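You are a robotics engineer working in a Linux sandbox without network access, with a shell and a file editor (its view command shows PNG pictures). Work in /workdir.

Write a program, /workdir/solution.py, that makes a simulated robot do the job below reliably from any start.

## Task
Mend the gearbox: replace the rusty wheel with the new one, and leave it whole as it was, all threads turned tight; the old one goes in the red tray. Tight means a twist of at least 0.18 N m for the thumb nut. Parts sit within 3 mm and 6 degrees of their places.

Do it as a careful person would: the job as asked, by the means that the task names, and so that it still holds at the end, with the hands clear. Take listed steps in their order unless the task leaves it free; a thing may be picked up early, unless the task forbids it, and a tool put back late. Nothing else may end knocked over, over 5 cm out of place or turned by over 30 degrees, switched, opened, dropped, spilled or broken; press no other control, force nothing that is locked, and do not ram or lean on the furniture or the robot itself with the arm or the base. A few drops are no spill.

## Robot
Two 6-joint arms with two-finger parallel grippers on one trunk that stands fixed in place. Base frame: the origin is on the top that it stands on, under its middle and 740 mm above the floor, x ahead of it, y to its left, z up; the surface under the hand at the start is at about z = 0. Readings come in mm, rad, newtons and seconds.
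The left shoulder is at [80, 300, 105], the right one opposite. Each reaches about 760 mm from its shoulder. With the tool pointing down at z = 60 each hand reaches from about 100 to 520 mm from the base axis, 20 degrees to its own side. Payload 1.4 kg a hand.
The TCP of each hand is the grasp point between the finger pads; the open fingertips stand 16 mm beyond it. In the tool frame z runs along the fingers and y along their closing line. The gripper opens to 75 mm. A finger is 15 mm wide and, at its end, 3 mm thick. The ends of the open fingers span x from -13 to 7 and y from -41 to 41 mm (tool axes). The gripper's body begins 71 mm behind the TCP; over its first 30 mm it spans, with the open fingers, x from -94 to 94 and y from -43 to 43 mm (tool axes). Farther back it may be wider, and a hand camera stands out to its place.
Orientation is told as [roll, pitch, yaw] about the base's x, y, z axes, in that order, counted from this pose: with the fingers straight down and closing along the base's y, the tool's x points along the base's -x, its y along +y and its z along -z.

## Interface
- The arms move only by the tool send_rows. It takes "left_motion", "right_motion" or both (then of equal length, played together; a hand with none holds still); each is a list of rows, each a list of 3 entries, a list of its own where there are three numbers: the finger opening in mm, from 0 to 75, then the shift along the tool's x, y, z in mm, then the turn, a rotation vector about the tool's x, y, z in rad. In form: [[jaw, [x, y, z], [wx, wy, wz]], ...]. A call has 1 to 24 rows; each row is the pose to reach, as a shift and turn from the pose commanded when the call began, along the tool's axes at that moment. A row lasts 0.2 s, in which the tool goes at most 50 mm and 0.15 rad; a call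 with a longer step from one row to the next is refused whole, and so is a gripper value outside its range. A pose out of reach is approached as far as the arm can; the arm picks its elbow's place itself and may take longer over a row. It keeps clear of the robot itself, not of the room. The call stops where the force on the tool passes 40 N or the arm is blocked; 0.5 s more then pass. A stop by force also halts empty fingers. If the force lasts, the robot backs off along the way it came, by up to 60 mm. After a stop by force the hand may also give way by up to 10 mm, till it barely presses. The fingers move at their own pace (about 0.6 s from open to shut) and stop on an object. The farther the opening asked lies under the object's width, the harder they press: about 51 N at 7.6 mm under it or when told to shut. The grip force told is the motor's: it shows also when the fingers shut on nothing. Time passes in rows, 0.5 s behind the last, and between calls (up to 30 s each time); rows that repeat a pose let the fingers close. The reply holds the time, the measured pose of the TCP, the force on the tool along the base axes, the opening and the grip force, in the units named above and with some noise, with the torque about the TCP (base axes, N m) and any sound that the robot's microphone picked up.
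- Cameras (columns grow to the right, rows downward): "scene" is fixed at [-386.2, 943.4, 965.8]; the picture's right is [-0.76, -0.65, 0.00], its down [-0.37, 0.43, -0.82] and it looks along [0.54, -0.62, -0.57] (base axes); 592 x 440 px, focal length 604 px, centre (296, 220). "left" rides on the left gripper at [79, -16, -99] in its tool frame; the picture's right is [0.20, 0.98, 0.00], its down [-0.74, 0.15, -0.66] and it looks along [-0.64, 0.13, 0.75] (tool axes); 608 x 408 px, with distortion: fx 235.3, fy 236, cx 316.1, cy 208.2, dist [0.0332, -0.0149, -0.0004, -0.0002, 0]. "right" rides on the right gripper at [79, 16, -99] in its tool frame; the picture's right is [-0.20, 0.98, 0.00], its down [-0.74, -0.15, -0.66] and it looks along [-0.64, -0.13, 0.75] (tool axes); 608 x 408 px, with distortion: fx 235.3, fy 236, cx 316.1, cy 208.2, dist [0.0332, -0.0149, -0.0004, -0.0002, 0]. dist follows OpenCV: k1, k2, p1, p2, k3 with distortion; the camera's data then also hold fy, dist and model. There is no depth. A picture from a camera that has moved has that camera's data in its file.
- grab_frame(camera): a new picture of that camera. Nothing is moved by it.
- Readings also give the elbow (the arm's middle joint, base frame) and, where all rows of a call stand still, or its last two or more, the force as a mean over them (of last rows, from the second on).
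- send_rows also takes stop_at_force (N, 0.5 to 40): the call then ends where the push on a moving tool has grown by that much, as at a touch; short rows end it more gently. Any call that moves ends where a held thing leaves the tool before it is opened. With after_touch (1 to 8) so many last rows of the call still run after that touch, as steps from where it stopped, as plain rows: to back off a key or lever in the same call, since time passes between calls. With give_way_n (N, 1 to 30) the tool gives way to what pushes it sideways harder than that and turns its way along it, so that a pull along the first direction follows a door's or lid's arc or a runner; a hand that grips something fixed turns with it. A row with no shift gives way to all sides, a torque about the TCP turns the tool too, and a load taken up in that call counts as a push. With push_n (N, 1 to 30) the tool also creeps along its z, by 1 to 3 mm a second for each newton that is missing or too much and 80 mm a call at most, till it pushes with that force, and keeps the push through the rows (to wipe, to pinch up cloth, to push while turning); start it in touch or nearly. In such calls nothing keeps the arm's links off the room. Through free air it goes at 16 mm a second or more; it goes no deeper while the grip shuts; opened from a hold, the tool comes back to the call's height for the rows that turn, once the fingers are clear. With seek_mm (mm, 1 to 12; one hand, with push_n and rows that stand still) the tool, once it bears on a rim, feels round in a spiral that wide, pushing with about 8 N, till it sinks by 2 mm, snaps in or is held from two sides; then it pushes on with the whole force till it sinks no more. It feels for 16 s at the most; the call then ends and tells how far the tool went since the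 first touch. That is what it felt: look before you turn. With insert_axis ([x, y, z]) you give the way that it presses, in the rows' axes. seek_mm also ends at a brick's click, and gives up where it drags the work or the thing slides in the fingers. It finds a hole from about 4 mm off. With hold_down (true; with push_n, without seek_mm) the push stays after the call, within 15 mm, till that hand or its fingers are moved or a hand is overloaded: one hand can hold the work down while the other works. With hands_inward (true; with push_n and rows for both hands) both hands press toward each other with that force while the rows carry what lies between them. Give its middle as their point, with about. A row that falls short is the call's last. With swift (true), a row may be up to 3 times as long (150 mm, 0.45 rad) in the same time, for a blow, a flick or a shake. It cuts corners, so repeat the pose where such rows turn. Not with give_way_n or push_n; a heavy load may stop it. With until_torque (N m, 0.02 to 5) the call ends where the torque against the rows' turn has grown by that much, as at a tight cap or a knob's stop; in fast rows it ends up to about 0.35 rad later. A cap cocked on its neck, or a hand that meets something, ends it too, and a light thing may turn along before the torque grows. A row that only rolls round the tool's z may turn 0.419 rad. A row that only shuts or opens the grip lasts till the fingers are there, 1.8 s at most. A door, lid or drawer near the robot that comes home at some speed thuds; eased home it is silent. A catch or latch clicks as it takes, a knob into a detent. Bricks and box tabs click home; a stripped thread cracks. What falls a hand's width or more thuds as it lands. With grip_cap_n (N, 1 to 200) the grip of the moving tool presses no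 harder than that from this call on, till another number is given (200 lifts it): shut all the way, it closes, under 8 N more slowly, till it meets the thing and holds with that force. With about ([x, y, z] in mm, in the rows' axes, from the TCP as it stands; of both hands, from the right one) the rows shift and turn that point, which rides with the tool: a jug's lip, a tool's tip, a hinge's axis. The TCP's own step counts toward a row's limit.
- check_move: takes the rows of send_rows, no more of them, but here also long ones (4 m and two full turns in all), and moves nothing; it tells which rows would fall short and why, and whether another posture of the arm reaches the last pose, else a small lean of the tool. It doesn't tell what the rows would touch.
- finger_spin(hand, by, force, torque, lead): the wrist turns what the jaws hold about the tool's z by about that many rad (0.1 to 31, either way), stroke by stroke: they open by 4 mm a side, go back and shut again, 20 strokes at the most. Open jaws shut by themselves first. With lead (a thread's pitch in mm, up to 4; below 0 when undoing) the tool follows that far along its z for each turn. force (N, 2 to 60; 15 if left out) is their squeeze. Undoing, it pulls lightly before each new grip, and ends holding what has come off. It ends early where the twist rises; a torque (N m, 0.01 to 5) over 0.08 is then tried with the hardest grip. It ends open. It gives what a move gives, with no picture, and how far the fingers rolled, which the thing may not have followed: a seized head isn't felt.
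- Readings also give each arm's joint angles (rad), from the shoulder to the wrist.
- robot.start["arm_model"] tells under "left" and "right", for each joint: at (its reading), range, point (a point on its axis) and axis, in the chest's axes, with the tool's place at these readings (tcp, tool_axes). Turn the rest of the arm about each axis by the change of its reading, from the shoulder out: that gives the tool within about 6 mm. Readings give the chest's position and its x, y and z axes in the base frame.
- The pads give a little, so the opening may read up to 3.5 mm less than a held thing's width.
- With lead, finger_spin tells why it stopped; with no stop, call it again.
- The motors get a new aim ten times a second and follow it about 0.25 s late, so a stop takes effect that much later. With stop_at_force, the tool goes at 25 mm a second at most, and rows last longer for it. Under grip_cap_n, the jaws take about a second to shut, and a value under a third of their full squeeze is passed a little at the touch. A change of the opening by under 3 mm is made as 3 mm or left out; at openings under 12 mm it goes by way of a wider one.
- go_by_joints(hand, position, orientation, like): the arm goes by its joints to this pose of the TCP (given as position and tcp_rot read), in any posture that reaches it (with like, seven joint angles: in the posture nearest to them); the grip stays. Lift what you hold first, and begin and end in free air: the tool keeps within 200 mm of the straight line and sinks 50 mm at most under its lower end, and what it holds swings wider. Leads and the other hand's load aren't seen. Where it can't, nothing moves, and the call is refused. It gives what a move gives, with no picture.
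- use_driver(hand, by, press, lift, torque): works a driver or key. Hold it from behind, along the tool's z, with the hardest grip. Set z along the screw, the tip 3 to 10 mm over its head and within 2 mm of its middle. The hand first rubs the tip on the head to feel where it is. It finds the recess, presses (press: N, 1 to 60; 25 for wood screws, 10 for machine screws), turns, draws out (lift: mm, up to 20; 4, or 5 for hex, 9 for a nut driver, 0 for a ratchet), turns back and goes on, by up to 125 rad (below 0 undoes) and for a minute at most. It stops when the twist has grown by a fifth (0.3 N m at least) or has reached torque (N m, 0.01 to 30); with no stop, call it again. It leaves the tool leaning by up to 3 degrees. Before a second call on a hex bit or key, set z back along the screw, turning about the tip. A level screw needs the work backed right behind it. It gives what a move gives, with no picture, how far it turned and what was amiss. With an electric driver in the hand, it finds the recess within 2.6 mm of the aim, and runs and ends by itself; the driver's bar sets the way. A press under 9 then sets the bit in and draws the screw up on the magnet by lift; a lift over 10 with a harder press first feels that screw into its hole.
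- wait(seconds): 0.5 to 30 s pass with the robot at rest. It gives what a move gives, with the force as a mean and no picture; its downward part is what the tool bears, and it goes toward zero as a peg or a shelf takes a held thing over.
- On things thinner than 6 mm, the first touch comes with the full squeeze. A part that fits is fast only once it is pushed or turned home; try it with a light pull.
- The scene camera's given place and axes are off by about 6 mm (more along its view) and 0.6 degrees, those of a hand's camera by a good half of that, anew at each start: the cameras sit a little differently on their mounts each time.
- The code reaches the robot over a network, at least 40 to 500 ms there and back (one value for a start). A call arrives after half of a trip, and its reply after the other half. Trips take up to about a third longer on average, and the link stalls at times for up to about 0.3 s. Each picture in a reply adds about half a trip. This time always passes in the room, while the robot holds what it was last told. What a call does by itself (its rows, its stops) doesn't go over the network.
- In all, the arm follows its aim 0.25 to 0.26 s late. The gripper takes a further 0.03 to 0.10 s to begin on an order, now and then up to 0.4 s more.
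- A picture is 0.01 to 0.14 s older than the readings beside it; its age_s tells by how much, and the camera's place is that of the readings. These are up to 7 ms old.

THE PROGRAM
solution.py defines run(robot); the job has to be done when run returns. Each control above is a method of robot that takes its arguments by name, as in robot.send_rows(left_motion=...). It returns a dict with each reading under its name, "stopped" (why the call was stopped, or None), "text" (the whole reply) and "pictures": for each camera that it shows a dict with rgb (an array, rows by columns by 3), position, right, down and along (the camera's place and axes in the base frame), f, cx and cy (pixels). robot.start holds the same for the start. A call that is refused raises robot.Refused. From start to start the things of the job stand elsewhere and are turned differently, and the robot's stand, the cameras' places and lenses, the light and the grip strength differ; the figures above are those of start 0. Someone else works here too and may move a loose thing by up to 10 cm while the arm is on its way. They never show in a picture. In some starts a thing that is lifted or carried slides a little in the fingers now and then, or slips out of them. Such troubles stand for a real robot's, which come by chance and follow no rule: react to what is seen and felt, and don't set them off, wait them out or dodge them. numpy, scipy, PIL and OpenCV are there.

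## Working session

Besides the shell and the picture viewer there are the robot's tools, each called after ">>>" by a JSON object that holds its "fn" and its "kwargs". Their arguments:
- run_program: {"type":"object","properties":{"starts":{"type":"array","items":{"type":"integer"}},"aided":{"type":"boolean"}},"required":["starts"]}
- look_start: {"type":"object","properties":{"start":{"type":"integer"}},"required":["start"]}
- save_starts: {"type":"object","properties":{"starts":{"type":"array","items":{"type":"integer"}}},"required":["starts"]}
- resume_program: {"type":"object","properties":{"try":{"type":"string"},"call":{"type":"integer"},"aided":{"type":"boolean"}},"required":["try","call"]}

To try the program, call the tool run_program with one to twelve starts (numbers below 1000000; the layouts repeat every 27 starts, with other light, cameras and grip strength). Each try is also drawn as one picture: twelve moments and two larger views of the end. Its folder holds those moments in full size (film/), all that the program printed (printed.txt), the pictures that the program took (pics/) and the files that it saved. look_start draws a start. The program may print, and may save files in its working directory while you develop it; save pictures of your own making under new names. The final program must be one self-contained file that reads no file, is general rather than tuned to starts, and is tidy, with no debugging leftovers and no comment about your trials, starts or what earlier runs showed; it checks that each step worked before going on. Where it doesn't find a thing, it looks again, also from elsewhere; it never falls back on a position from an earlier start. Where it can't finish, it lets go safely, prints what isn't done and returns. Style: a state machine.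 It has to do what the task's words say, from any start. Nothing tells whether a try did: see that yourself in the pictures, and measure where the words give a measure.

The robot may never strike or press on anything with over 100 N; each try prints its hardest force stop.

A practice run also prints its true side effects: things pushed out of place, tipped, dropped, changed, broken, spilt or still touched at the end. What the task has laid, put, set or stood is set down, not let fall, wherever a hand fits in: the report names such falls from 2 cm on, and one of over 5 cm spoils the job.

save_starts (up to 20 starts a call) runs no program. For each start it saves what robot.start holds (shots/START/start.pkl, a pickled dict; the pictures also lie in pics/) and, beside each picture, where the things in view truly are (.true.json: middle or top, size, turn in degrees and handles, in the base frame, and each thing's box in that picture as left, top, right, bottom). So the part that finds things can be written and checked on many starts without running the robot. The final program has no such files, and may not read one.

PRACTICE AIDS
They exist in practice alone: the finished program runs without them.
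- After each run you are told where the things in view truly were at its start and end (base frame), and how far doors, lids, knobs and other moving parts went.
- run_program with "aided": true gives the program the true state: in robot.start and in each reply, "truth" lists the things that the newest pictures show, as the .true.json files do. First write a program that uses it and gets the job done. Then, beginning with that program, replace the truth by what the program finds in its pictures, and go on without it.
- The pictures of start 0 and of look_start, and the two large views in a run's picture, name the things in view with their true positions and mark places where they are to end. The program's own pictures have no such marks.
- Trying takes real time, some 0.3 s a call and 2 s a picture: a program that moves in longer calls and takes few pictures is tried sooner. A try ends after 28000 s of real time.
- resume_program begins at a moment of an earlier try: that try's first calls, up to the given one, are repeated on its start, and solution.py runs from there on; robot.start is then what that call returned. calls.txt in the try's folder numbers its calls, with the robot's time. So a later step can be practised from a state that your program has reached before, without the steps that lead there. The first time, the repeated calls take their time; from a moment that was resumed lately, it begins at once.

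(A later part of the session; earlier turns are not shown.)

```bash
cd /workdir && ls runs/ && ls runs/016_start3 | head -30 && grep -v "twirl\|squeeze\|regrip" runs/016_start3/printed.txt | cut -c1-230 | head -150
```

```text
002_start1
004_start0
005_start0
006_start26
007_start0
007_start16
007_start29
007_start3
007_start9
008_start0
009_start0
010_start0
011_start0
012_start0
013_start0
013_start1
013_start2
013_start3
014_start0
015_start0
015_start1
015_start2
015_start3
016_start0
016_start3
calls.txt
film
film.png
look_0001.pkl
look_0003.pkl
look_0005.pkl
look_0007.pkl
look_0009.pkl
look_0011.pkl
look_0013.pkl
look_0015.pkl
look_0017.pkl
look_0018.pkl
look_0020.pkl
look_0022.pkl
look_0024.pkl
look_0026.pkl
look_0028.pkl
look_0031.pkl
look_0033.pkl
look_0038.pkl
look_0040.pkl
look_0044.pkl
look_0052.pkl
look_0054.pkl
look_0057.pkl
look_0060.pkl
look_0106.pkl
look_0114.pkl
look_0117.pkl
[0 0s] > survey
[1 0s]  < find_camera = True 
[2 5s]  < travel right <219.5,-38.3,160.0 y59.0 t17.2> 75.00 = None r p=[219.3 -40.3 159.1] hd=1.02 tilt=0.30 lead=[0.3 2.  1. ] F=[-0.9, -2.0, -1.5] Mz=-0.03 jaw=75.0
[3 5s]  < find_box . = (<109.3,150.8,5.2 y-169.4 t2.9>, 0.14) 
[4 10s]  < travel right <244.7,-43.1,160.0 y93.4 t17.2> 75.00 = None r p=[244.5 -43.4 160.5] hd=1.63 tilt=0.30 lead=[ 0.2  0.3 -0.5] F=[-0.8, 0.7, 0.1] Mz=-0.06 jaw=75.0
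[5 10s]  < find_box . = (<249.2,21.8,-2.6 y-167.6 t1.6>, 0.12) 
[6 18s]  < travel right <201.5,-20.0,160.0 y24.7 t17.2> 75.00 = None r p=[202.  -20.6 159.4] hd=0.43 tilt=0.30 lead=[-0.5  0.6  0.6] F=[0.7, -1.6, -0.2] Mz=0.03 jaw=75.0
[7 18s]  < find_box . = (<264.6,32.9,15.8 y85.0 t5.3>, 0.20) 
[8 25s]  < travel right <158.6,-147.8,160.0 y57.7 t17.2> 75.00 = None r p=[ 159.5 -146.3  160.3] hd=1.00 tilt=0.31 lead=[-0.9 -1.5 -0.3] F=[0.2, 1.2, 0.8] Mz=-0.05 jaw=75.0
[9 25s]  < find_box . = (<160.9,41.0,26.0 y-93.9 t6.1>, 0.66) 
[10 31s]  < travel right <142.7,-31.4,160.0 y73.3 t17.2> 75.00 = None r p=[144.1 -34.1 160.2] hd=1.28 tilt=0.30 lead=[-1.6  2.6 -0. ] F=[0.1, -1.4, -0.4] Mz=0.02 jaw=75.0
[11 31s]  < find_box . = (<147.0,13.5,-1.1 y-93.9 t0.5>, 0.64) 
[12 36s]  < travel right <311.2,-210.6,140.0 y20.1 t17.2> 75.00 = None r p=[ 309.4 -210.3  139.7] hd=0.36 tilt=0.29 lead=[ 1.7 -0.4  0.4] F=[-2.0, 0.0, -0.9] Mz=0.05 jaw=75.0
[13 36s]  < spot red tray . = True <361.4,-219.8,0.3 y85.2 t1.6>
[13 36s]  < spot new wheel . = False None
[14 39s]  < travel right <317.8,-368.1,140.0 y-14.3 t17.2> 75.00 = None r p=[ 317.5 -365.9  139.6] hd=-0.24 tilt=0.30 lead=[ 0.4 -2.3  0.5] F=[-0.8, 1.0, -0.5] Mz=0.03 jaw=75.0
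[15 39s]  < spot new wheel . = False None
[16 43s]  < travel right <224.1,-510.3,140.0 y-51.6 t17.2> 75.00 = None r p=[ 225.2 -508.5  139.6] hd=-0.89 tilt=0.30 lead=[-1.2 -2.   0.4] F=[-0.4, 2.1, -1.1] Mz=0.03 jaw=75.0
[17 43s]  < spot new wheel . = False None
[18 43s]  < find_camera = True 
[19 49s]  < travel left <136.0,45.5,160.0 y-74.3 t17.2> 75.00 = None l p=[135.   48.9 158.6] hd=-1.29 tilt=0.30 lead=[ 1.  -3.4  1.3] F=[-0.7, 1.5, -1.7] Mz=-0.01 jaw=75.0
[20 49s]  < find_box . = (<177.5,25.1,-4.5 y-91.2 t3.1>, 0.64) 
[21 52s]  < travel left <149.3,41.3,160.0 y-71.9 t17.2> 75.00 = None l p=[147.6  41.1 158.6] hd=-1.26 tilt=0.30 lead=[1.6 0.3 1.6] F=[-1.1, 0.8, -1.3] Mz=0.02 jaw=75.0
[22 52s]  < find_box . = (<159.6,0.9,-0.1 y-94.4 t0.2>, 0.64) 
[23 56s]  < travel left <314.2,211.9,140.0 y-20.1 t17.2> 75.00 = None l p=[312.5 212.  140.5] hd=-0.35 tilt=0.30 lead=[ 1.9  0.1 -0.5] F=[-1.5, 1.4, -1.4] Mz=0.04 jaw=75.0
[24 56s]  < spot new wheel . = True <539.8,249.5,-4.1 y-6.3 t0.1>
[25 60s]  < travel left <319.5,370.8,140.0 y14.3 t17.2> 75.00 = None l p=[317.4 369.9 139. ] hd=0.25 tilt=0.29 lead=[2.  0.9 0.9] F=[-1.9, -0.5, -1.4] Mz=0.02 jaw=75.0
[27 63s]  < travel left <223.7,513.4,140.0 y51.6 t17.2> 75.00 = None l p=[223.9 511.9 139.8] hd=0.90 tilt=0.30 lead=[-0.3  1.4  0.3] F=[-1.0, -1.0, -0.6] Mz=0.01 jaw=75.0
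[28 63s] > crank_off
[28 63s]  > pick crank
[28 63s]   < choose_grip crank None (0.00, 0.19, -0.19, 0.38, 0.55) = (left, <0.0,0.0,20.5 y75.7 t0.0>) 
[30 70s]   < travel left <156.5,-20.1,114.5 y-19.0 t0.0> 40 = None l p=[156.7 -19.3 114.3] hd=-0.33 tilt=0.00 lead=[-0.1 -1.   0.2] F=[-0.8, 2.9, -1.6] Mz=-0.01 jaw=40.0
[31 70s]   < find_box . = (<155.6,0.8,1.9 y-95.2 t0.3>, 0.63) 
[33 72s]   < find_box . = (<159.6,-0.8,-0.0 y-95.1 t0.1>, 0.61) 
[38 76s]   < find_box . = (<160.1,-0.6,0.3 y-95.2 t0.1>, 0.62) 
[38 76s]   < close_in left crank <0.0,0.0,20.5 y75.7 t0.0> = True l p=[158.  -22.9  69.6] hd=-0.34 tilt=0.00 lead=[-0.3 -0.7 -0.5] F=[2.7, -4.8, 0.0] Mz=-0.03 jaw=40.0
[40 78s]   < fit_held crank . = 0.61 grip at [ 0.19  0.45 -0.01] axis [0. 0.] yaw -75.3
[41 80s]   !! send_rows: heard: pop
[42 81s]   < draw_up crank 69.50 = True l p=[157.9 -22.7  92.6] hd=-0.34 tilt=0.01 lead=[-0.1 -1.   4.2] F=[0.5, 0.6, -1.4] Mz=-0.03 jaw=24.8 under=72.1
[42 81s]  > park crank
[42 81s]   < parking_spot crank left = <315.0,100.0,2.4 y-105.0 t10.7> 
[43 85s]   < travel left <318.6,98.5,74.5 y-29.7 t10.9> = None l p=[315.9  98.9  74.9] hd=-0.52 tilt=0.19 lead=[ 2.8 -0.4 -0.4] F=[-0.5, 0.1, 0.5] Mz=0.03 jaw=24.8
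[44 85s]   < fit_held crank . = 0.65 grip at [0.13 0.46 0.06] axis [0. 0.] yaw -75.3
[52 94s]   < spot crank . = True <314.5,99.9,2.4 y-105.9 t10.8>
[52 94s]   < set_down crank <315.0,100.0,2.4 y-105.0 t10.7> = True 
[52 94s] > nuts_off
[52 94s]  > unscrew thumb nut
[52 94s]   < choose_grip thumb nut None (0.00) = (left, <0.0,0.0,19.5 y60.0 t0.0>) 
[53 97s]   < travel left <166.9,72.5,110.7 y-35.2 t0.0> 43 = None l p=[167.1  70.6 109.7] hd=-0.62 tilt=0.00 lead=[-0.2  1.8  1.2] F=[1.1, -1.5, 0.0] Mz=-0.03 jaw=42.8
[54 97s]   < find_box . = (<161.1,-0.6,-0.6 y-95.1 t0.2>, 0.64) 
[57 99s]   < find_box . = (<161.5,-1.0,0.1 y-95.0 t0.1>, 0.62) 
[60 102s]   < find_box . = (<160.7,-1.2,-0.3 y-95.3 t0.1>, 0.60) 
[60 102s]   < close_in left thumb nut <0.0,0.0,19.5 y60.0 t0.0> = True l p=[167.6  73.3  65.7] hd=-0.62 tilt=0.00 lead=[ 1.3  0.1 -2.3] F=[-0.9, 0.4, 1.0] Mz=-0.03 jaw=42.8
[104 191s]   < draw_up thumb nut 64 = True l p=[166.1  74.1  85. ] hd=0.97 tilt=0.01 lead=[ 2.  -1.1  2.5] F=[0.5, 0.5, -1.2] Mz=-0.03 jaw=28.6 under=65.3
[104 191s]  > park thumb nut
[104 191s]   < parking_spot thumb nut left = <330.0,400.0,0.0 y-75.0 t0.0> 
[105 196s]   < travel left <330.0,400.0,71.7 y76.0 t0.1> = None l p=[327.9 398.7  71.7] hd=1.33 tilt=0.00 lead=[2.  1.3 0.1] F=[-1.9, -1.3, -1.9] Mz=-0.01 jaw=28.6
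[106 196s]   < fit_held thumb nut . = 0.46 grip at [-0.    0.45  0.08] axis [ 0. -0.] yaw -151.1
[114 205s]   < spot thumb nut . = True <330.0,400.2,-0.0 y-79.6 t0.2>
[114 205s]   < set_down thumb nut <330.0,400.0,0.0 y-75.0 t0.0> = True 
[114 205s]  > unscrew thumb nut
[114 205s]   < choose_grip thumb nut None (0.00) = (right, <0.0,0.0,19.5 y120.0 t0.0>) 
[116 213s]   < travel right <154.1,-74.5,110.7 y24.7 t0.0> 43 = None r p=[155.7 -75.2 110.2] hd=0.43 tilt=0.01 lead=[-1.7  0.7  0.3] F=[-0.6, -1.9, -0.4] Mz=0.01 jaw=43.0
[117 213s]   < find_box . = (<138.8,1.8,-0.9 y-91.9 t0.8>, 0.62) 
[120 216s]   < find_box . = (<159.4,-0.7,0.2 y-95.5 t0.4>, 0.65) 
[125 220s]   < find_box . = (<159.1,-2.3,0.3 y-95.6 t0.1>, 0.63) 
[125 220s]   < close_in right thumb nut <0.0,0.0,19.5 y120.0 t0.0> = True r p=[151.9 -74.8  65.2] hd=0.43 tilt=0.00 lead=[-0.7  1.1  0.2] F=[-0.2, -1.7, -1.2] Mz=0.01 jaw=43.0
[169 345s]   < draw_up thumb nut 64 = True r p=[152.  -76.1  84.7] hd=-3.00 tilt=0.01 lead=[-0.5  0.4  3.2] F=[-0.2, -0.3, -1.5] Mz=0.02 jaw=28.1 under=65.3
[169 345s]  > park thumb nut
[169 345s]   < parking_spot thumb nut right = <330.0,-80.0,0.0 y105.0 t0.0> 
[171 352s]   < travel right <330.0,-80.0,71.5 y28.7 t0.1> = None r p=[329.6 -79.6  70.9] hd=0.51 tilt=0.00 lead=[ 0.5 -0.4  0.5] F=[-1.5, -1.4, -0.6] Mz=0.02 jaw=28.1
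[172 352s]   < fit_held thumb nut . = 0.48 grip at [-0.6  -0.57 -0.27] axis [0. 0.] yaw 76.4
[180 361s]   < spot thumb nut . = True <328.7,-79.3,-0.2 y106.6 t0.1>
[180 361s]   < set_down thumb nut <330.0,-80.0,0.0 y105.0 t0.0> = True 
[180 361s] > cover_off
[180 361s]  > pick cover
[180 361s]   < choose_grip cover None (0.00, 0.19, -0.19, 0.38, 0.55) = (left, <-21.3,-25.9,24.5 y90.0 t0.0>) 
[181 366s]   < travel right <255.0,-385.0,150.0 y-22.9 t5.7> = None r p=[ 255.9 -384.4  148.4] hd=-0.40 tilt=0.10 lead=[-1.  -0.8  1.7] F=[-0.7, 0.5, -0.6] Mz=-0.01 jaw=43.1
[183 372s]   < travel left <135.2,21.9,111.5 y-5.6 t0.0> 31.50 = None l p=[135.1  22.1 114.3] hd=-0.10 tilt=0.01 lead=[ 0.  -0.2 -2.7] F=[-0.7, 1.2, 1.1] Mz=-0.01 jaw=31.4
[184 372s]   < find_box . = (<160.0,-0.9,-0.3 y-95.6 t0.3>, 0.68) 
[186 374s]   < find_box . = (<160.1,-1.8,-0.1 y-95.4 t0.1>, 0.65) 
[192 378s]   < find_box . = (<158.1,-2.1,0.4 y-95.8 t0.1>, 0.63) 
[201 385s]   < find_box . = (<159.6,-1.4,0.3 y-95.5 t0.2>, 0.65) 
[201 385s]   < close_in left cover <-21.3,-25.9,24.5 y90.0 t0.0> = True l p=[135.   21.5  66.5] hd=-0.10 tilt=0.00 lead=[ 0.8 -1.4 -0.4] F=[-1.2, 1.7, -0.7] Mz=0.06 jaw=31.4
[203 387s]   < fit_held cover . = 0.65 grip at [-0.21  0.54  0.01] axis [ 0.01 -0.  ] yaw -89.8
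[205 390s]   < draw_up cover 66 = True l p=[135.   21.9  92.8] hd=-0.10 tilt=0.01 lead=[ 1.  -1.9  4.5] F=[-0.5, -0.4, -1.7] Mz=0.02 jaw=16.8 under=68.1
[205 390s]  > park cover
[205 390s]   < parking_spot cover left = <225.0,460.0,0.0 y-75.0 t0.0> 
[207 399s]   < travel left <194.4,473.3,76.5 y14.8 t0.5> = None l p=[193.1 472.8  75.3] hd=0.26 tilt=0.02 lead=[1.3 0.6 1.2] F=[-2.1, -1.5, -1.3] Mz=0.02 jaw=16.8
[208 399s]   < fit_held cover . = 0.76 grip at [-0.36  0.53  0.05] axis [ 0.01 -0.  ] yaw -89.8
[216 408s]   < spot cover . = True <225.0,460.9,-0.6 y-74.9 t0.3>
[216 408s]   < set_down cover <225.0,460.0,0.0 y-75.0 t0.0> = True 
[216 408s] > old_wheel_out
[216 408s]  > pick rusty wheel .
[216 408s]   < choose_grip rusty wheel . (0.00, 0.19, -0.19, 0.38, 0.55) = (right, <0.0,0.0,34.0 y135.0 t0.0>) 
[217 413s]   < travel right <161.2,19.3,107.0 y39.4 t0.0> 35 = None r p=[162.3  17.9 107. ] hd=0.69 tilt=0.01 lead=[-1.1  1.4 -0.1] F=[-0.7, -2.4, 0.4] Mz=0.01 jaw=35.0
[218 413s]   < find_box . = (<160.3,-0.7,-0.2 y-95.6 t0.3>, 0.69) 
[220 415s]   < find_box . = (<159.1,-2.2,-0.2 y-95.8 t0.1>, 0.67) 
[223 417s]   < find_box . = (<158.7,-2.6,0.3 y-95.9 t0.1>, 0.64) 
[228 421s]   < find_box . = (<158.6,-1.4,0.3 y-95.6 t0.0>, 0.63) 
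[228 421s]   < close_in right rusty wheel <0.0,0.0,34.0 y135.0 t0.0> = True r p=[161.2  18.8  61.1] hd=0.69 tilt=0.01 lead=[-0.3 -0.8  2.4] F=[0.2, 1.0, -0.3] Mz=-0.02 jaw=35.0
[230 422s]   < fit_held rusty wheel . = 0.72 grip at [-0.86 -0.5  -0.79] axis [0.01 0.  ] yaw -134.8
[232 426s]   < draw_up rusty wheel 49 = True r p=[160.4  18.3  84.7] hd=0.69 tilt=0.01 lead=[ 0.4 -0.3  7.1] F=[-0.2, -0.2, -2.2] Mz=-0.04 jaw=20.3 under=51.5
[233 430s]  < travel right <360.4,-219.5,89.2 y14.8 t0.4> = None r p=[ 359.4 -218.5   84.6] hd=0.26 tilt=0.00 lead=[ 0.9 -1.1  4.6] F=[-2.5, -0.2, -2.0] Mz=0.01 jaw=20.3
[234 430s]  < fit_held rusty wheel . = 0.62 grip at [-0.83 -0.43 -0.79] axis [0.01 0.  ] yaw -134.9
[234 430s]  < spot red tray . = True <380.1,-253.6,-0.0 y172.1 t0.5>
[235 433s]  < travel right <379.1,-253.4,89.2 y14.9 t0.3> = None r p=[ 378.7 -252.4   85.8] hd=0.26 tilt=0.01 lead=[ 0.5 -1.   3.5] F=[-3.3, 0.4, -2.6] Mz=-0.04 jaw=20.3
[236 433s]  < fit_held rusty wheel . = 0.63 grip at [-0.87 -0.5  -0.72] axis [0.01 0.  ] yaw -134.9
[236 433s]  < spot red tray . = True <380.6,-251.6,0.3 y171.9 t0.9>
[244 442s]  < spot rusty wheel . = True <380.1,-253.3,2.4 y-120.3 t0.2>
[244 442s]  < set_down rusty wheel <380.1,-253.6,4.0 y-120.0 t0.0> = True 
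[244 442s] > new_wheel_in
[244 442s]  > pick new wheel .
[244 442s]   < choose_grip new wheel . (0.00, 0.19, -0.19, 0.38, 0.55) = (left, <0.0,0.0,34.0 y105.0 t0.0>) 
[245 446s]   < travel right <255.0,-385.0,150.0 y-22.9 t5.7> = None r p=[ 257.5 -385.1  150.8] hd=-0.38 tilt=0.11 lead=[-2.4 -0.1 -0.9] F=[1.9, -0.1, 1.4] Mz=0.08 jaw=35.3
[246 451s]   < travel left <539.8,249.5,74.9 y98.7 t0.1> 35 = None l p=[534.4 251.2  76.4] hd=1.72 tilt=0.04 lead=[ 5.4 -1.6 -1.7] F=[-4.4, 1.0, -1.2] Mz=-0.02 jaw=34.8
[247 451s]   < spot new wheel . = True <241.5,265.4,-0.0 y-17.7 t0.3>
[247 451s]   < close_in left new wheel <0.0,0.0,34.0 y105.0 t0.0> = False l p=[534.4 251.2  76.4] hd=1.72 tilt=0.04 lead=[ 5.4 -1.6 -1.7] F=[-4.4, 1.0, -1.2] Mz=-0.02 jaw=34.8
[247 451s]   < choose_grip new wheel . (0.00, 0.19, -0.19, 0.38, 0.55) = (left, <0.0,0.0,34.0 y0.0 t0.0>) 
[249 458s]   < travel left <241.7,265.3,79.0 y-17.7 t0.3> 35 = None l p=[243.5 265.9  78.4] hd=-0.30 tilt=0.01 lead=[-1.6 -0.7  0.7] F=[1.2, 0.5, 1.4] Mz=0.03 jaw=34.8
[250 458s]   < spot new wheel . = True <241.5,266.7,-1.0 y-18.0 t0.2>
[252 460s]   < spot new wheel . = True <241.5,266.6,-0.8 y-18.1 t0.2>
[255 462s]   < spot new wheel . = True <242.0,266.5,-1.1 y-17.5 t0.4>
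[255 462s]   < close_in left new wheel <0.0,0.0,34.0 y0.0 t0.0> = True l p=[241.3 266.4  32.5] hd=-0.32 tilt=0.01 lead=[-0.   0.3 -0.4] F=[-1.7, 0.8, 0.7] Mz=-0.02 jaw=34.8
[257 464s]   < fit_held new wheel . = 0.71 grip at [-0.33  0.43 -0.75] axis [ 0. -0.] yaw 0.2
[259 466s]   < draw_up new wheel 10.99 = True l p=[241.1 267.   46.5] hd=-0.32 tilt=0.01 lead=[ 0.4 -0.1  3.5] F=[-0.8, 0.2, -2.2] Mz=0.02 jaw=20.3 under=13.3
[260 470s]  < travel left <160.5,19.3,109.3 y-35.9 t0.1> = None l p=[160.9  19.6 106.9] hd=-0.63 tilt=0.00 lead=[-0.4 -0.5  2.4] F=[-0.8, 1.8, -2.6] Mz=0.0 jaw=20.3
[261 470s]  < fit_held new wheel . = 0.64 grip at [-0.25  0.44 -0.72] axis [ 0. -0.] yaw 0.2
[261 470s]  < find_box . = (<157.8,-1.8,-0.0 y-95.9 t0.3>, 0.62) 
[261 470s]  < fit_mounted brass wheel . . . = (<21.3,0.0,28.0 y14.7 t0.0>, 0.53) 
[261 470s]  < brass_turn left = -0.00 
[261 470s]  > insert new wheel <-21.2,0.0,28.0 y60.3 t0.0> 28.00
[262 473s]   < travel left <160.6,19.2,109.3 y-35.7 t0.1> = None l p=[161.8  19.2 106.8] hd=-0.62 tilt=0.01 lead=[-1.1 -0.1  2.5] F=[-0.1, 0.4, -2.0] Mz=-0.01 jaw=20.3
[263 473s]   < fit_held new wheel . = 0.65 grip at [-0.27  0.46 -0.72] axis [ 0. -0.] yaw 0.3
[263 473s]   < find_box . = (<159.3,-1.4,-0.1 y-95.6 t0.1>, 0.62) 
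[268 477s]   < fit_held new wheel . = 0.57 grip at [-0.22  0.33 -0.7 ] axis [ 0. -0.] yaw 0.1
[268 477s]   < find_box . = (<158.3,-2.0,0.4 y-95.7 t0.1>, 0.61) 
[268 477s]   < line_up new wheel <-21.2,0.0,28.0 y60.3 t0.0> 45.50 = None l p=[161.2  19.3  78. ] hd=-0.62 tilt=0.00 lead=[-1.  -1.8  2.7] F=[0.2, -2.5, -1.4] Mz=-0.02 jaw=20.3 under=44.7
[273 483s]   < sink new wheel 28.00 6.00 = True l p=[161.2  18.2  61.1] hd=-0.62 tilt=0.00 lead=[-1.2 -0.5 -5.3] F=[1.6, -1.8, 4.6] Mz=-0.01 jaw=20.3 under=27.8
[277 487s]  < find_box . = (<159.3,-2.0,-0.1 y-95.8 t0.1>, 0.63) 
[277 487s]  < fit_mounted new wheel . . . = (<-21.4,-0.1,28.7 y60.7 t0.1>, 0.66) 
[277 487s]  < sits new wheel . = True 
[278 487s]  < find_box . = (<159.1,-2.0,-0.0 y-95.7 t0.0>, 0.63) 
[278 487s]  < fit_mounted brass wheel . . . = (<21.3,0.0,28.0 y15.1 t0.0>, 0.49) 
[278 487s]  < brass_turn left = 0.00 
[278 487s] > cover_on
[278 487s]  > pick cover .
[278 487s]   < choose_grip cover . (0.00, 0.19, -0.19, 0.38, 0.55) = (left, <-21.3,-25.9,24.5 y90.0 t0.0>) 
[280 494s]   < travel left <194.4,474.7,68.8 y15.1 t0.3> 31.50 = None l p=[192.9 472.8  68. ] hd=0.26 tilt=0.00 lead=[1.4 1.9 0.7] F=[-1.5, -1.9, -0.5] Mz=0.01 jaw=31.3
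[281 494s]   < spot cover . = True <224.7,462.5,-0.7 y-74.8 t0.6>
```

```bash
cd /workdir && cat dev/tab.py 2>/dev/null || cat tab.py; ls; ls shots | head -40; cat dev/core.py
```

```text
import json,glob,os
import numpy as np
for s in sorted(int(x) for x in os.listdir('shots')):
    t=json.load(open(f'shots/{s}/pics/000_scene.true.json'))['things']
    print('---',s)
    print('; '.join(f"{x['name']} {[int(v) for v in x.get('centre',x.get('top'))]} {x.get('yaw')}" + (f" t{x['tilt']}" if x.get('tilt') else '') for x in t if x['name'] not in('scrap',)))
__pycache__
dev
mont.py
pics
runs
shots
solution.py
src
start0
tab.py
0
1
10
11
12
13
14
15
16
17
18
19
2
20
21
22
23
24
25
26
27
28
29
3
4
5
54
55
6
7
8
9
import glob,pickle,sys,os
src=''.join(open(f).read() for f in sorted(glob.glob('/workdir/src/[1-9]*.py')))
exec(compile(src,'core','exec'))
np.set_printoptions(precision=2,suppress=True,linewidth=200)
```

```bash
cd /workdir && python3 tab.py | cut -c1-620 | head -56; cat shots/0/pics/000_scene.true.json | head -c 2500
```

```text
--- 0
gearbox housing [251, -32, 29] -91.0; new wheel [442, 218, 17] 31.0; gear cover [205, -31, 53] -91.0; thumb nut [215, 43, 55] -91.0; thumb nut [212, -105, 55] -91.0; crank [263, -54, 76] -76.0; rusty wheel [214, -10, 45] -91.0; red tray [333, -290, 16] -62.0; green parts tray [340, 260, 6] -90.0; opener leaflet [599, 339, 133] -91.0; yellow t-shirt [568, -33, 38] None
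--- 1
gearbox housing [236, 12, 29] -99.0; new wheel [312, 289, 27] 37.0 t4; gear cover [191, 20, 53] -99.0; thumb nut [211, 91, 55] -99.0; thumb nut [188, -55, 55] -99.0; crank [245, -11, 76] -84.0; rusty wheel [203, 39, 45] -99.0; green parts tray [342, 300, 6] -70.0; red tray [379, -348, 16] -66.0; opener leaflet [581, 321, 133] -100.0; yellow t-shirt [568, -33, 38] None; grey parts tray [555, 413, -275] -90.0
--- 2
gearbox housing [206, -7, 29] -107.0; new wheel [217, 217, 17] 59.0; gear cover [163, 6, 53] -107.0; thumb nut [191, 74, 55] -107.0; thumb nut [149, -67, 55] -107.0; crank [212, -32, 76] -92.0; rusty wheel [176, 24, 45] -107.0; green parts tray [372, 300, 6] -119.0; red tray [450, -321, 16] -106.0; opener leaflet [574, 364, 133] -91.0; yellow t-shirt [568, -33, 38] None
--- 3
gearbox housing [199, 5, 29] -93.0; new wheel [231, 279, 17] 75.0; gear cover [154, 7, 53] -93.0; thumb nut [165, 80, 55] -93.0; thumb nut [159, -68, 55] -93.0; crank [211, -18, 76] -78.0; rusty wheel [163, 28, 45] -93.0; green parts tray [366, 285, 6] -95.0; red tray [386, -212, 16] -95.0; opener leaflet [593, 373, 133] -84.0; yellow t-shirt [568, -33, 38] None
--- 4
gearbox housing [284, 46, 29] -111.0; new wheel [433, 267, 17] -7.0; gear cover [241, 62, 53] -111.0; thumb nut [275, 129, 55] -111.0; thumb nut [223, -10, 55] -111.0; crank [288, 21, 76] -96.0; rusty wheel [256, 79, 45] -111.0; red tray [396, -238, 16] -97.0; green parts tray [357, 387, 6] -87.0; opener leaflet [595, 402, 133] -91.0; yellow t-shirt [568, 67, 38] None
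--- 5
gearbox housing [282, -30, 29] -137.0; new wheel [382, 333, 17] -54.0; gear cover [251, 4, 53] -137.0; thumb nut [311, 48, 55] -137.0; thumb nut [202, -52, 55] -137.0; crank [274, -54, 76] -122.0; rusty wheel [272, 12, 45] -137.0; red tray [369, -352, 16] -69.0; green parts tray [355, 238, 6] -91.0; opener leaflet [582, 325, 133] -89.0; yellow t-shirt [568, -33, 38] None
--- 6
gearbox housing [292, -25, 29] -104.0; new wheel [444, 206, 17] 35.0; gear cover [248, -13, 53] -104.0; thumb nut [274, 56, 55] -104.0; thumb nut [237, -87, 55] -104.0; crank [298, -49, 76] -89.0; rusty wheel [261, 5, 45] -104.0; red tray [431, -283, 16] -117.0; green parts tray [340, 260, 6] -90.0; opener leaflet [612, 356, 133] -91.0; yellow t-shirt [568, -33, 38] None
--- 7
gearbox housing [285, -21, 29] -56.0; new wheel [394, 276, 25] -59.0; gear cover [248, -46, 53] -56.0; thumb nut [213, 20, 55] -56.0; thumb nut [296, -103, 55] -56.0; crank [308, -32, 76] -41.0; rusty wheel [242, -24, 45] -56.0; green parts tray [365, 287, 6] -79.0; red tray [344, -307, 16] -102.0; opener leaflet [585, 359, 133] -95.0; yellow t-shirt [568, -33, 38] None
--- 8
gearbox housing [265, -17, 29] -106.0; new wheel [209, 177, 17] 11.0; gear cover [221, -5, 53] -106.0; thumb nut [249, 64, 55] -106.0; thumb nut [208, -78, 55] -106.0; crank [270, -41, 76] -91.0; rusty wheel [234, 14, 45] -106.0; red tray [367, -283, 16] -67.0; green parts tray [350, 227, 6] -81.0; opener leaflet [545, 412, 133] -91.0; yellow t-shirt [518, 17, 38] None
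--- 9
gearbox housing [191, -30, 29] -86.0; new wheel [157, 158, 17] 66.0; gear cover [145, -33, 53] -86.0; thumb nut [149, 41, 55] -86.0; thumb nut [158, -106, 55] -86.0; crank [204, -51, 76] -71.0; rusty wheel [152, -11, 45] -86.0; red tray [358, -297, 16] -106.0; opener leaflet [534, 337, 133] -99.0; green parts tray [298, 232, 6] -63.0; yellow t-shirt [518, -33, 38] None
--- 10
gearbox housing [284, -11, 29] -74.0; new wheel [233, 315, 17] 155.0; gear cover [240, -23, 53] -74.0; thumb nut [228, 50, 55] -74.0; thumb nut [268, -92, 55] -74.0; crank [302, -29, 76] -59.0; rusty wheel [242, 0, 45] -74.0; red tray [336, -300, 16] -83.0; green parts tray [429, 226, 6] -96.0; opener leaflet [616, 404, 133] -90.0; yellow t-shirt [568, 17, 38] None
--- 11
gearbox housing [323, -159, 29] -77.0; new wheel [223, 231, 17] -99.0; gear cover [278, -169, 53] -77.0; thumb nut [269, -96, 55] -77.0; thumb nut [303, -240, 55] -77.0; crank [340, -177, 76] -62.0; rusty wheel [281, -147, 45] -77.0; red tray [415, -430, 16] -52.0; opener leaflet [613, 239, 133] -90.0; green parts tray [397, 98, 6] -89.0; yellow t-shirt [568, -133, 38] None
--- 12
gearbox housing [233, -61, 29] -107.0; new wheel [214, 231, 17] -88.0; gear cover [190, -47, 53] -107.0; thumb nut [220, 21, 55] -107.0; thumb nut [175, -120, 55] -107.0; crank [238, -86, 76] -92.0; rusty wheel [204, -30, 45] -107.0; red tray [409, -333, 16] -111.0; green parts tray [340, 250, 6] -106.0; opener leaflet [602, 367, 133] -88.0; yellow t-shirt [568, -33, 38] None
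--- 13
gearbox housing [304, -162, 29] -104.0; new wheel [437, 33, 17] 91.0; gear cover [260, -151, 53] -104.0; thumb nut [286, -81, 55] -104.0; thumb nut [250, -225, 55] -104.0; crank [311, -186, 76] -89.0; rusty wheel [273, -132, 45] -104.0; red tray [400, -442, 16] -74.0; green parts tray [397, 142, 6] -85.0; opener leaflet [601, 212, 133] -88.0; yellow t-shirt [568, -133, 38] None; ring nut [500, 388, -268] -90.0; glass crate [220, 313, -261] -90.0; grey parts tray [555, 313, -275] -90.0; pump barrel [625, 401, -236] -90.0
--- 14
gearbox housing [329, 12, 29] -90.0; new wheel [214, 344, 17] 120.0; gear cover [283, 13, 53] -90.0; thumb nut [292, 86, 55] -90.0; thumb nut [291, -62, 55] -90.0; crank [341, -10, 76] -75.0; rusty wheel [292, 34, 45] -90.0; green parts tray [356, 241, 6] -102.0; red tray [428, -235, 16] -68.0; opener leaflet [582, 307, 133] -88.0; yellow t-shirt [568, -33, 38] None
--- 15
gearbox housing [245, 35, 29] -84.0; new wheel [397, 247, 27] -57.0 t4; gear cover [199, 30, 53] -84.0; thumb nut [199, 104, 55] -84.0; thumb nut [216, -43, 55] -84.0; crank [259, 14, 76] -69.0; rusty wheel [205, 52, 45] -84.0; green parts tray [368, 260, 6] -93.0; red tray [440, -199, 16] -75.0; opener leaflet [574, 382, 133] -84.0; yellow t-shirt [568, -33, 38] None
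--- 16
gearbox housing [204, -16, 29] -75.0; new wheel [182, 191, 17] 105.0; gear cover [160, -27, 53] -75.0; thumb nut [149, 46, 55] -75.0; thumb nut [186, -97, 55] -75.0; crank [221, -34, 76] -60.0; rusty wheel [162, -5, 45] -75.0; green parts tray [317, 326, 6] -118.0; red tray [297, -274, 16] -111.0; opener leaflet [537, 372, 133] -83.0; yellow t-shirt [518, 17, 38] None
--- 17
gearbox housing [285, -34, 29] -101.0; new wheel [271, 340, 17] -64.0; gear cover [240, -26, 53] -101.0; thumb nut [262, 46, 55] -101.0; thumb nut [235, -100, 55] -101.0; crank [293, -58, 76] -86.0; rusty wheel [252, -6, 45] -101.0; red tray [425, -309, 16] -93.0; green parts tray [371, 261, 6] -109.0; opener leaflet [590, 370, 133] -93.0; yellow t-shirt [568, -33, 38] None
--- 18
gearbox housing [234, 66, 29] -53.0; new wheel [343, 475, 17] -31.0; gear cover [198, 39, 53] -53.0; thumb nut [159, 102, 55] -53.0; thumb nut [249, -15, 55] -53.0; crank [257, 56, 76] -38.0; rusty wheel [191, 60, 45] -53.0; red tray [368, -231, 16] -113.0; green parts tray [295, 338, 6] -113.0; opener leaflet [526, 434, 133] -91.0; yellow t-shirt [518, 67, 38] None
--- 19
gearbox housing [261, -49, 29] -86.0; gear cover [216, -52, 53] -86.0; thumb nut [219, 22, 55] -86.0; thumb nut [229, -126, 55] -86.0; crank [275, -71, 76] -71.0; rusty wheel [223, -31, 45] -86.0; opener leaflet [536, 317, 133] -96.0; green parts tray [294, 290, 6] -94.0; red tray [278, -348, 16] -115.0; yellow t-shirt [518, -33, 38] None; ring nut [450, 488, -268] -90.0; grey parts tray [505, 413, -275] -90.0; pump barrel [575, 501, -236] -90.0
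--- 20
gearbox housing [262, -58, 29] -64.0; new wheel [395, 263, 25] -124.0; gear cover [221, -78, 53] -64.0; thumb nut [196, -8, 55] -64.0; thumb nut [261, -141, 55] -64.0; crank [283, -73, 76] -49.0; rusty wheel [219, -56, 45] -64.0; red tray [434, -319, 16] -65.0; green parts tray [363, 244, 6] -113.0; opener leaflet [587, 317, 133] -92.0; yellow t-shirt [568, -33, 38] None
--- 21
gearbox housing [278, 37, 29] -94.0; new wheel [234, 393, 17] -92.0; gear cover [233, 40, 53] -94.0; thumb nut [246, 113, 55] -94.0; thumb nut [236, -35, 55] -94.0; crank [289, 14, 76] -79.0; rusty wheel [242, 60, 45] -94.0; green parts tray [355, 365, 6] -66.0; red tray [389, -195, 16] -71.0; opener leaflet [602, 418, 133] -93.0; yellow t-shirt [568, 67, 38] None
--- 22
gearbox housing [249, -30, 29] -114.0; new wheel [394, 279, 25] -58.0; gear cover [207, -12, 53] -114.0; thumb nut [244, 53, 55] -114.0; thumb nut [185, -83, 55] -114.0; crank [251, -55, 76] -99.0; rusty wheel [223, 4, 45] -114.0; red tray [387, -295, 16] -60.0; green parts tray [372, 255, 6] -77.0; opener leaflet [586, 350, 133] -94.0; yellow t-shirt [568, -33, 38] None
--- 23
gearbox housing [222, -105, 29] -85.0; new wheel [281, 171, 25] -173.0; gear cover [177, -109, 53] -85.0; thumb nut [178, -34, 55] -85.0; thumb nut [192, -182, 55] -85.0; crank [237, -126, 76] -70.0; rusty wheel [183, -87, 45] -85.0; red tray [330, -398, 16] -66.0; opener leaflet [545, 194, 133] -90.0; yellow t-shirt [517, -133, 38] None; green parts tray [295, 134, 6] -97.0
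--- 24
gearbox housing [248, 20, 29] -64.0; new wheel [304, 351, 25] -119.0; gear cover [207, 0, 53] -64.0; thumb nut [182, 70, 55] -64.0; thumb nut [247, -63, 55] -64.0; crank [269, 6, 76] -49.0; rusty wheel [205, 23, 45] -64.0; green parts tray [304, 351, 6] -119.0; red tray [291, -256, 16] -114.0; opener leaflet [551, 374, 133] -93.0; yellow t-shirt [518, 17, 38] None
--- 25
gearbox housing [240, -8, 29] -55.0; new wheel [438, 228, 17] 68.0; gear cover [203, -34, 53] -55.0; thumb nut [167, 31, 55] -55.0; thumb nut [252, -90, 55] -55.0; crank [263, -19, 76] -40.0; rusty wheel [198, -12, 45] -55.0; red tray [361, -288, 16] -83.0; green parts tray [340, 310, 6] -78.0; opener leaflet [591, 415, 133] -92.0; yellow t-shirt [568, 17, 38] None
--- 26
gearbox housing [249, 3, 29] -94.0; new wheel [236, 227, 17] 77.0; gear cover [203, 7, 53] -94.0; thumb nut [217, 80, 55] -94.0; thumb nut [206, -68, 55] -94.0; crank [259, -19, 76] -79.0; rusty wheel [213, 27, 45] -94.0; green parts tray [361, 266, 6] -112.0; red tray [342, -356, 16] -103.0; opener leaflet [594, 356, 133] -87.0; yellow t-shirt [568, -33, 38] None
--- 27
gearbox housing [251, -32, 29] -91.0; new wheel [442, 218, 17] 31.0; gear cover [205, -31, 53] -91.0; thumb nut [215, 43, 55] -91.0; thumb nut [212, -105, 55] -91.0; crank [263, -54, 76] -76.0; rusty wheel [214, -10, 45] -91.0; red tray [333, -290, 16] -62.0; green parts tray [340, 260, 6] -90.0; opener leaflet [599, 339, 133] -91.0; yellow t-shirt [568, -33, 38] None
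{"time_s": 0.0, "things": [{"name": "gearbox housing", "centre": [251.0, -32.0, 29.0], "size": [240.0, 225.0, 58.0], "yaw": -91.0, "tilt": 0, "foot_top_z": [0.0, 58.0], "box": [320, 244, 423, 320]}, {"name": "new wheel", "centre": [442.0, 218.0, 17.0], "size": [48.0, 48.0, 34.0], "yaw": 31.0, "tilt": 0, "foot_top_z": [0.0, 34.0], "box": [221, 277, 241, 297]}, {"name": "gear cover", "centre": [205.0, -31.0, 53.0], "size": [180.0, 60.0, 23.0], "yaw": -91.0, "tilt": 0, "foot_top_z": [42.0, 65.0], "box": [343, 249, 398, 289]}, {"name": "thumb nut", "centre": [215.0, 43.0, 55.0], "size": [30.0, 30.0, 17.0], "yaw": -91.0, "tilt": 0, "foot_top_z": [47.0, 64.0], "box": [347, 272, 360, 284]}, {"name": "thumb nut", "centre": [212.0, -105.0, 55.0], "size": [30.0, 30.0, 17.0], "yaw": -91.0, "tilt": 0, "foot_top_z": [46.0, 63.0], "box": [384, 244, 396, 255]}, {"name": "crank", "centre": [263.0, -54.0, 76.0], "size": [53.0, 121.0, 54.0], "yaw": -76.0, "tilt": 0, "foot_top_z": [49.0, 103.0], "box": [340, 226, 383, 265]}, {"name": "rusty wheel", "centre": [214.0, -10.0, 45.0], "size": [48.0, 48.0, 34.0], "yaw": -91.0, "tilt": 0, "foot_top_z": [28.0, 62.0], "box": [362, 264, 371, 274]}, {"name": "scrap", "top": [333.0, -290.0, 4.0], "size": [134.0, 104.0], "yaw": -62.0}, {"name": "red tray", "centre": [333.0, -290.0, 16.0], "size": [140.0, 110.0, 32.0], "yaw": -62.0, "tilt": 0, "foot_top_z": [0.0, 32.0], "box": [367, 194, 412, 234]}, {"name": "green parts tray", "centre": [340.0, 260.0, 6.0], "size": [130.0, 110.0, 11.0], "yaw": -90.0, "tilt": 0, "foot_top_z": [0.0, 11.0], "box": [211, 292, 286, 347]}, {"name": "opener leaflet", "centre": [599.0, 339.0, 133.0], "size": [420.0, 193.0, 265.0], "yaw": -91.0, "tilt": 0, "foot_top_z": [0.0, 265.0], "box": [29, 152, 241, 354]}, {"name": "yellow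 t-shirt", "centre": [568.0, -33.0, 38.0], "corners": [[468.0, 39.0, 10.0], [593.0, -129.0, 7.0], [671.0, -104.0, 7.0], [550.0, 79.0, 9.0]], "top_z": 135.0, "own_corners": [[653.0, -44.0, 2.0], [563.0, -60.0, 2.0], [550.0, 67.0, 1.0], [625.0, -108.0, 2.0]], "lies_open": 0.17, "neck": [479.0, 27.0, 1.0], "box": [234, 206, 284, 244]}]}
```

View /workdir/runs/016_start3/film.png

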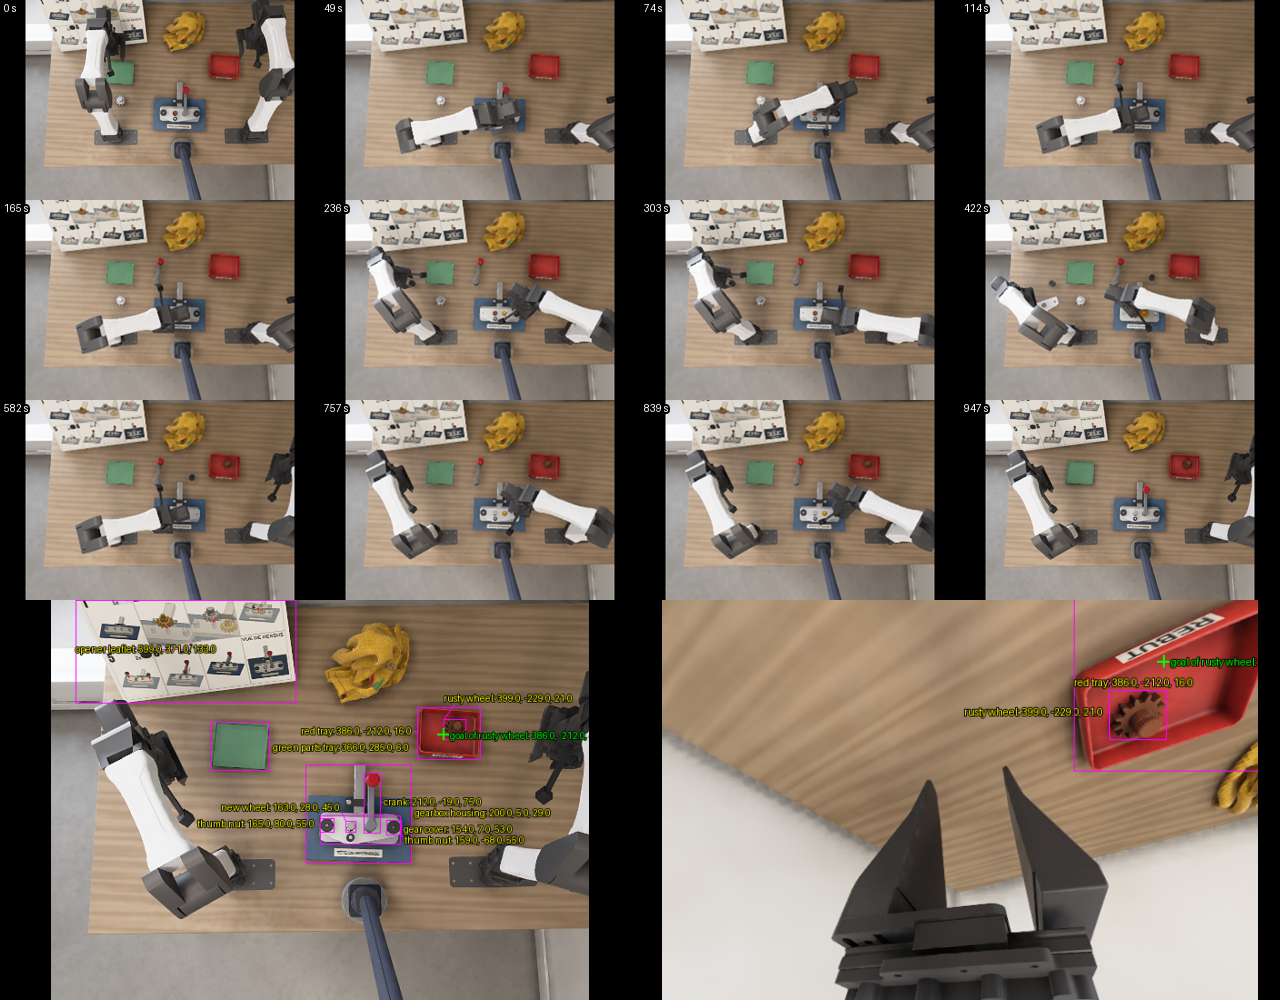

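```bash
cd /workdir && python3 - <<'E'
import cv2,numpy as np
ims=[cv2.imread(f'shots/{s}/pics/000_scene.png') for s in (0,11,13,18,19,4)]
cv2.imwrite('/tmp/g.png',np.vstack([np.hstack(ims[:3]),np.hstack(ims[3:])]))
E
grep -n "lean\|wall" runs/016_start0/printed.txt | head -20
```

```text
161:[191 366s]   !! send_rows: the right forearm leant on something, up to 59 N | stops so far: 1 | stopped in row 9 (right hand): the arm was blocked (forearm on something outside); the commanded pose is now the measured one
168:[194 370s]   !! send_rows: the right forearm leant on something, up to 32 N | hardest press of base, trunk or arm so far: 32 N | stops so far: 1
171:[196 372s]   !! send_rows: the right forearm leant on something, up to 39 N | hardest press of base, trunk or arm so far: 39 N | stops so far: 1
172:[197 373s]   !! send_rows: the right forearm leant on something, up to 42 N | hardest press of base, trunk or arm so far: 42 N | stops so far: 1
173:[198 374s]   !! send_rows: the right forearm leant on something, up to 44 N | hardest press of base, trunk or arm so far: 44 N | stops so far: 1
174:[199 376s]   !! send_rows: the right forearm leant on something, up to 47 N | hardest press of base, trunk or arm so far: 47 N | stops so far: 1
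175:[200 377s]   !! send_rows: the right forearm leant on something, up to 47 N | hardest press of base, trunk or arm so far: 47 N | stops so far: 1
176:[201 378s]   !! send_rows: the right forearm leant on something, up to 46 N | hardest press of base, trunk or arm so far: 47 N | stops so far: 2 | stopped in row 2 (right hand): the arm was blocked (forearm on something outside); the commanded pose is now the measured one
183:[204 382s]   !! send_rows: the right forearm leant on something, up to 28 N | hardest press of base, trunk or arm so far: 47 N | stops so far: 3 | stopped in row 5 (right hand): the arm was blocked (forearm on something outside); the commanded pose is now the measured one
190:[207 386s]   !! send_rows: the right forearm leant on something, up to 33 N | hardest press of base, trunk or arm so far: 47 N | stops so far: 3
193:[209 387s]   !! send_rows: the right forearm leant on something, up to 39 N | hardest press of base, trunk or arm so far: 47 N | stops so far: 4 | stopped in row 4 (right hand): the arm was blocked (forearm on something outside); the commanded pose is now the measured one
194:[210 389s]   !! send_rows: the right forearm leant on something, up to 37 N | hardest press of base, trunk or arm so far: 47 N | stops so far: 4
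195:[211 390s]   !! send_rows: the right forearm leant on something, up to 40 N | hardest press of base, trunk or arm so far: 47 N | stops so far: 4
196:[212 391s]   !! send_rows: the right forearm leant on something, up to 42 N | hardest press of base, trunk or arm so far: 47 N | stops so far: 4
197:[213 393s]   !! send_rows: the right forearm leant on something, up to 44 N | hardest press of base, trunk or arm so far: 47 N | stops so far: 4
198:[214 394s]   !! send_rows: the right forearm leant on something, up to 46 N | hardest press of base, trunk or arm so far: 47 N | stops so far: 4
199:[215 395s]   !! send_rows: the right forearm leant on something, up to 46 N | hardest press of base, trunk or arm so far: 47 N | stops so far: 5 | stopped in row 3 (right hand): the arm was blocked (forearm on something outside); the commanded pose is now the measured one
204:[216 396s]   !! send_rows: the right forearm leant on something, up to 5 N | hardest press of base, trunk or arm so far: 47 N | stops so far: 5
206:[218 399s]   !! send_rows: the right forearm leant on something, up to 32 N | hardest press of base, trunk or arm so far: 47 N | stops so far: 5
209:[220 401s]   !! send_rows: the right forearm leant on something, up to 37 N | hardest press of base, trunk or arm so far: 47 N | stops so far: 5
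```

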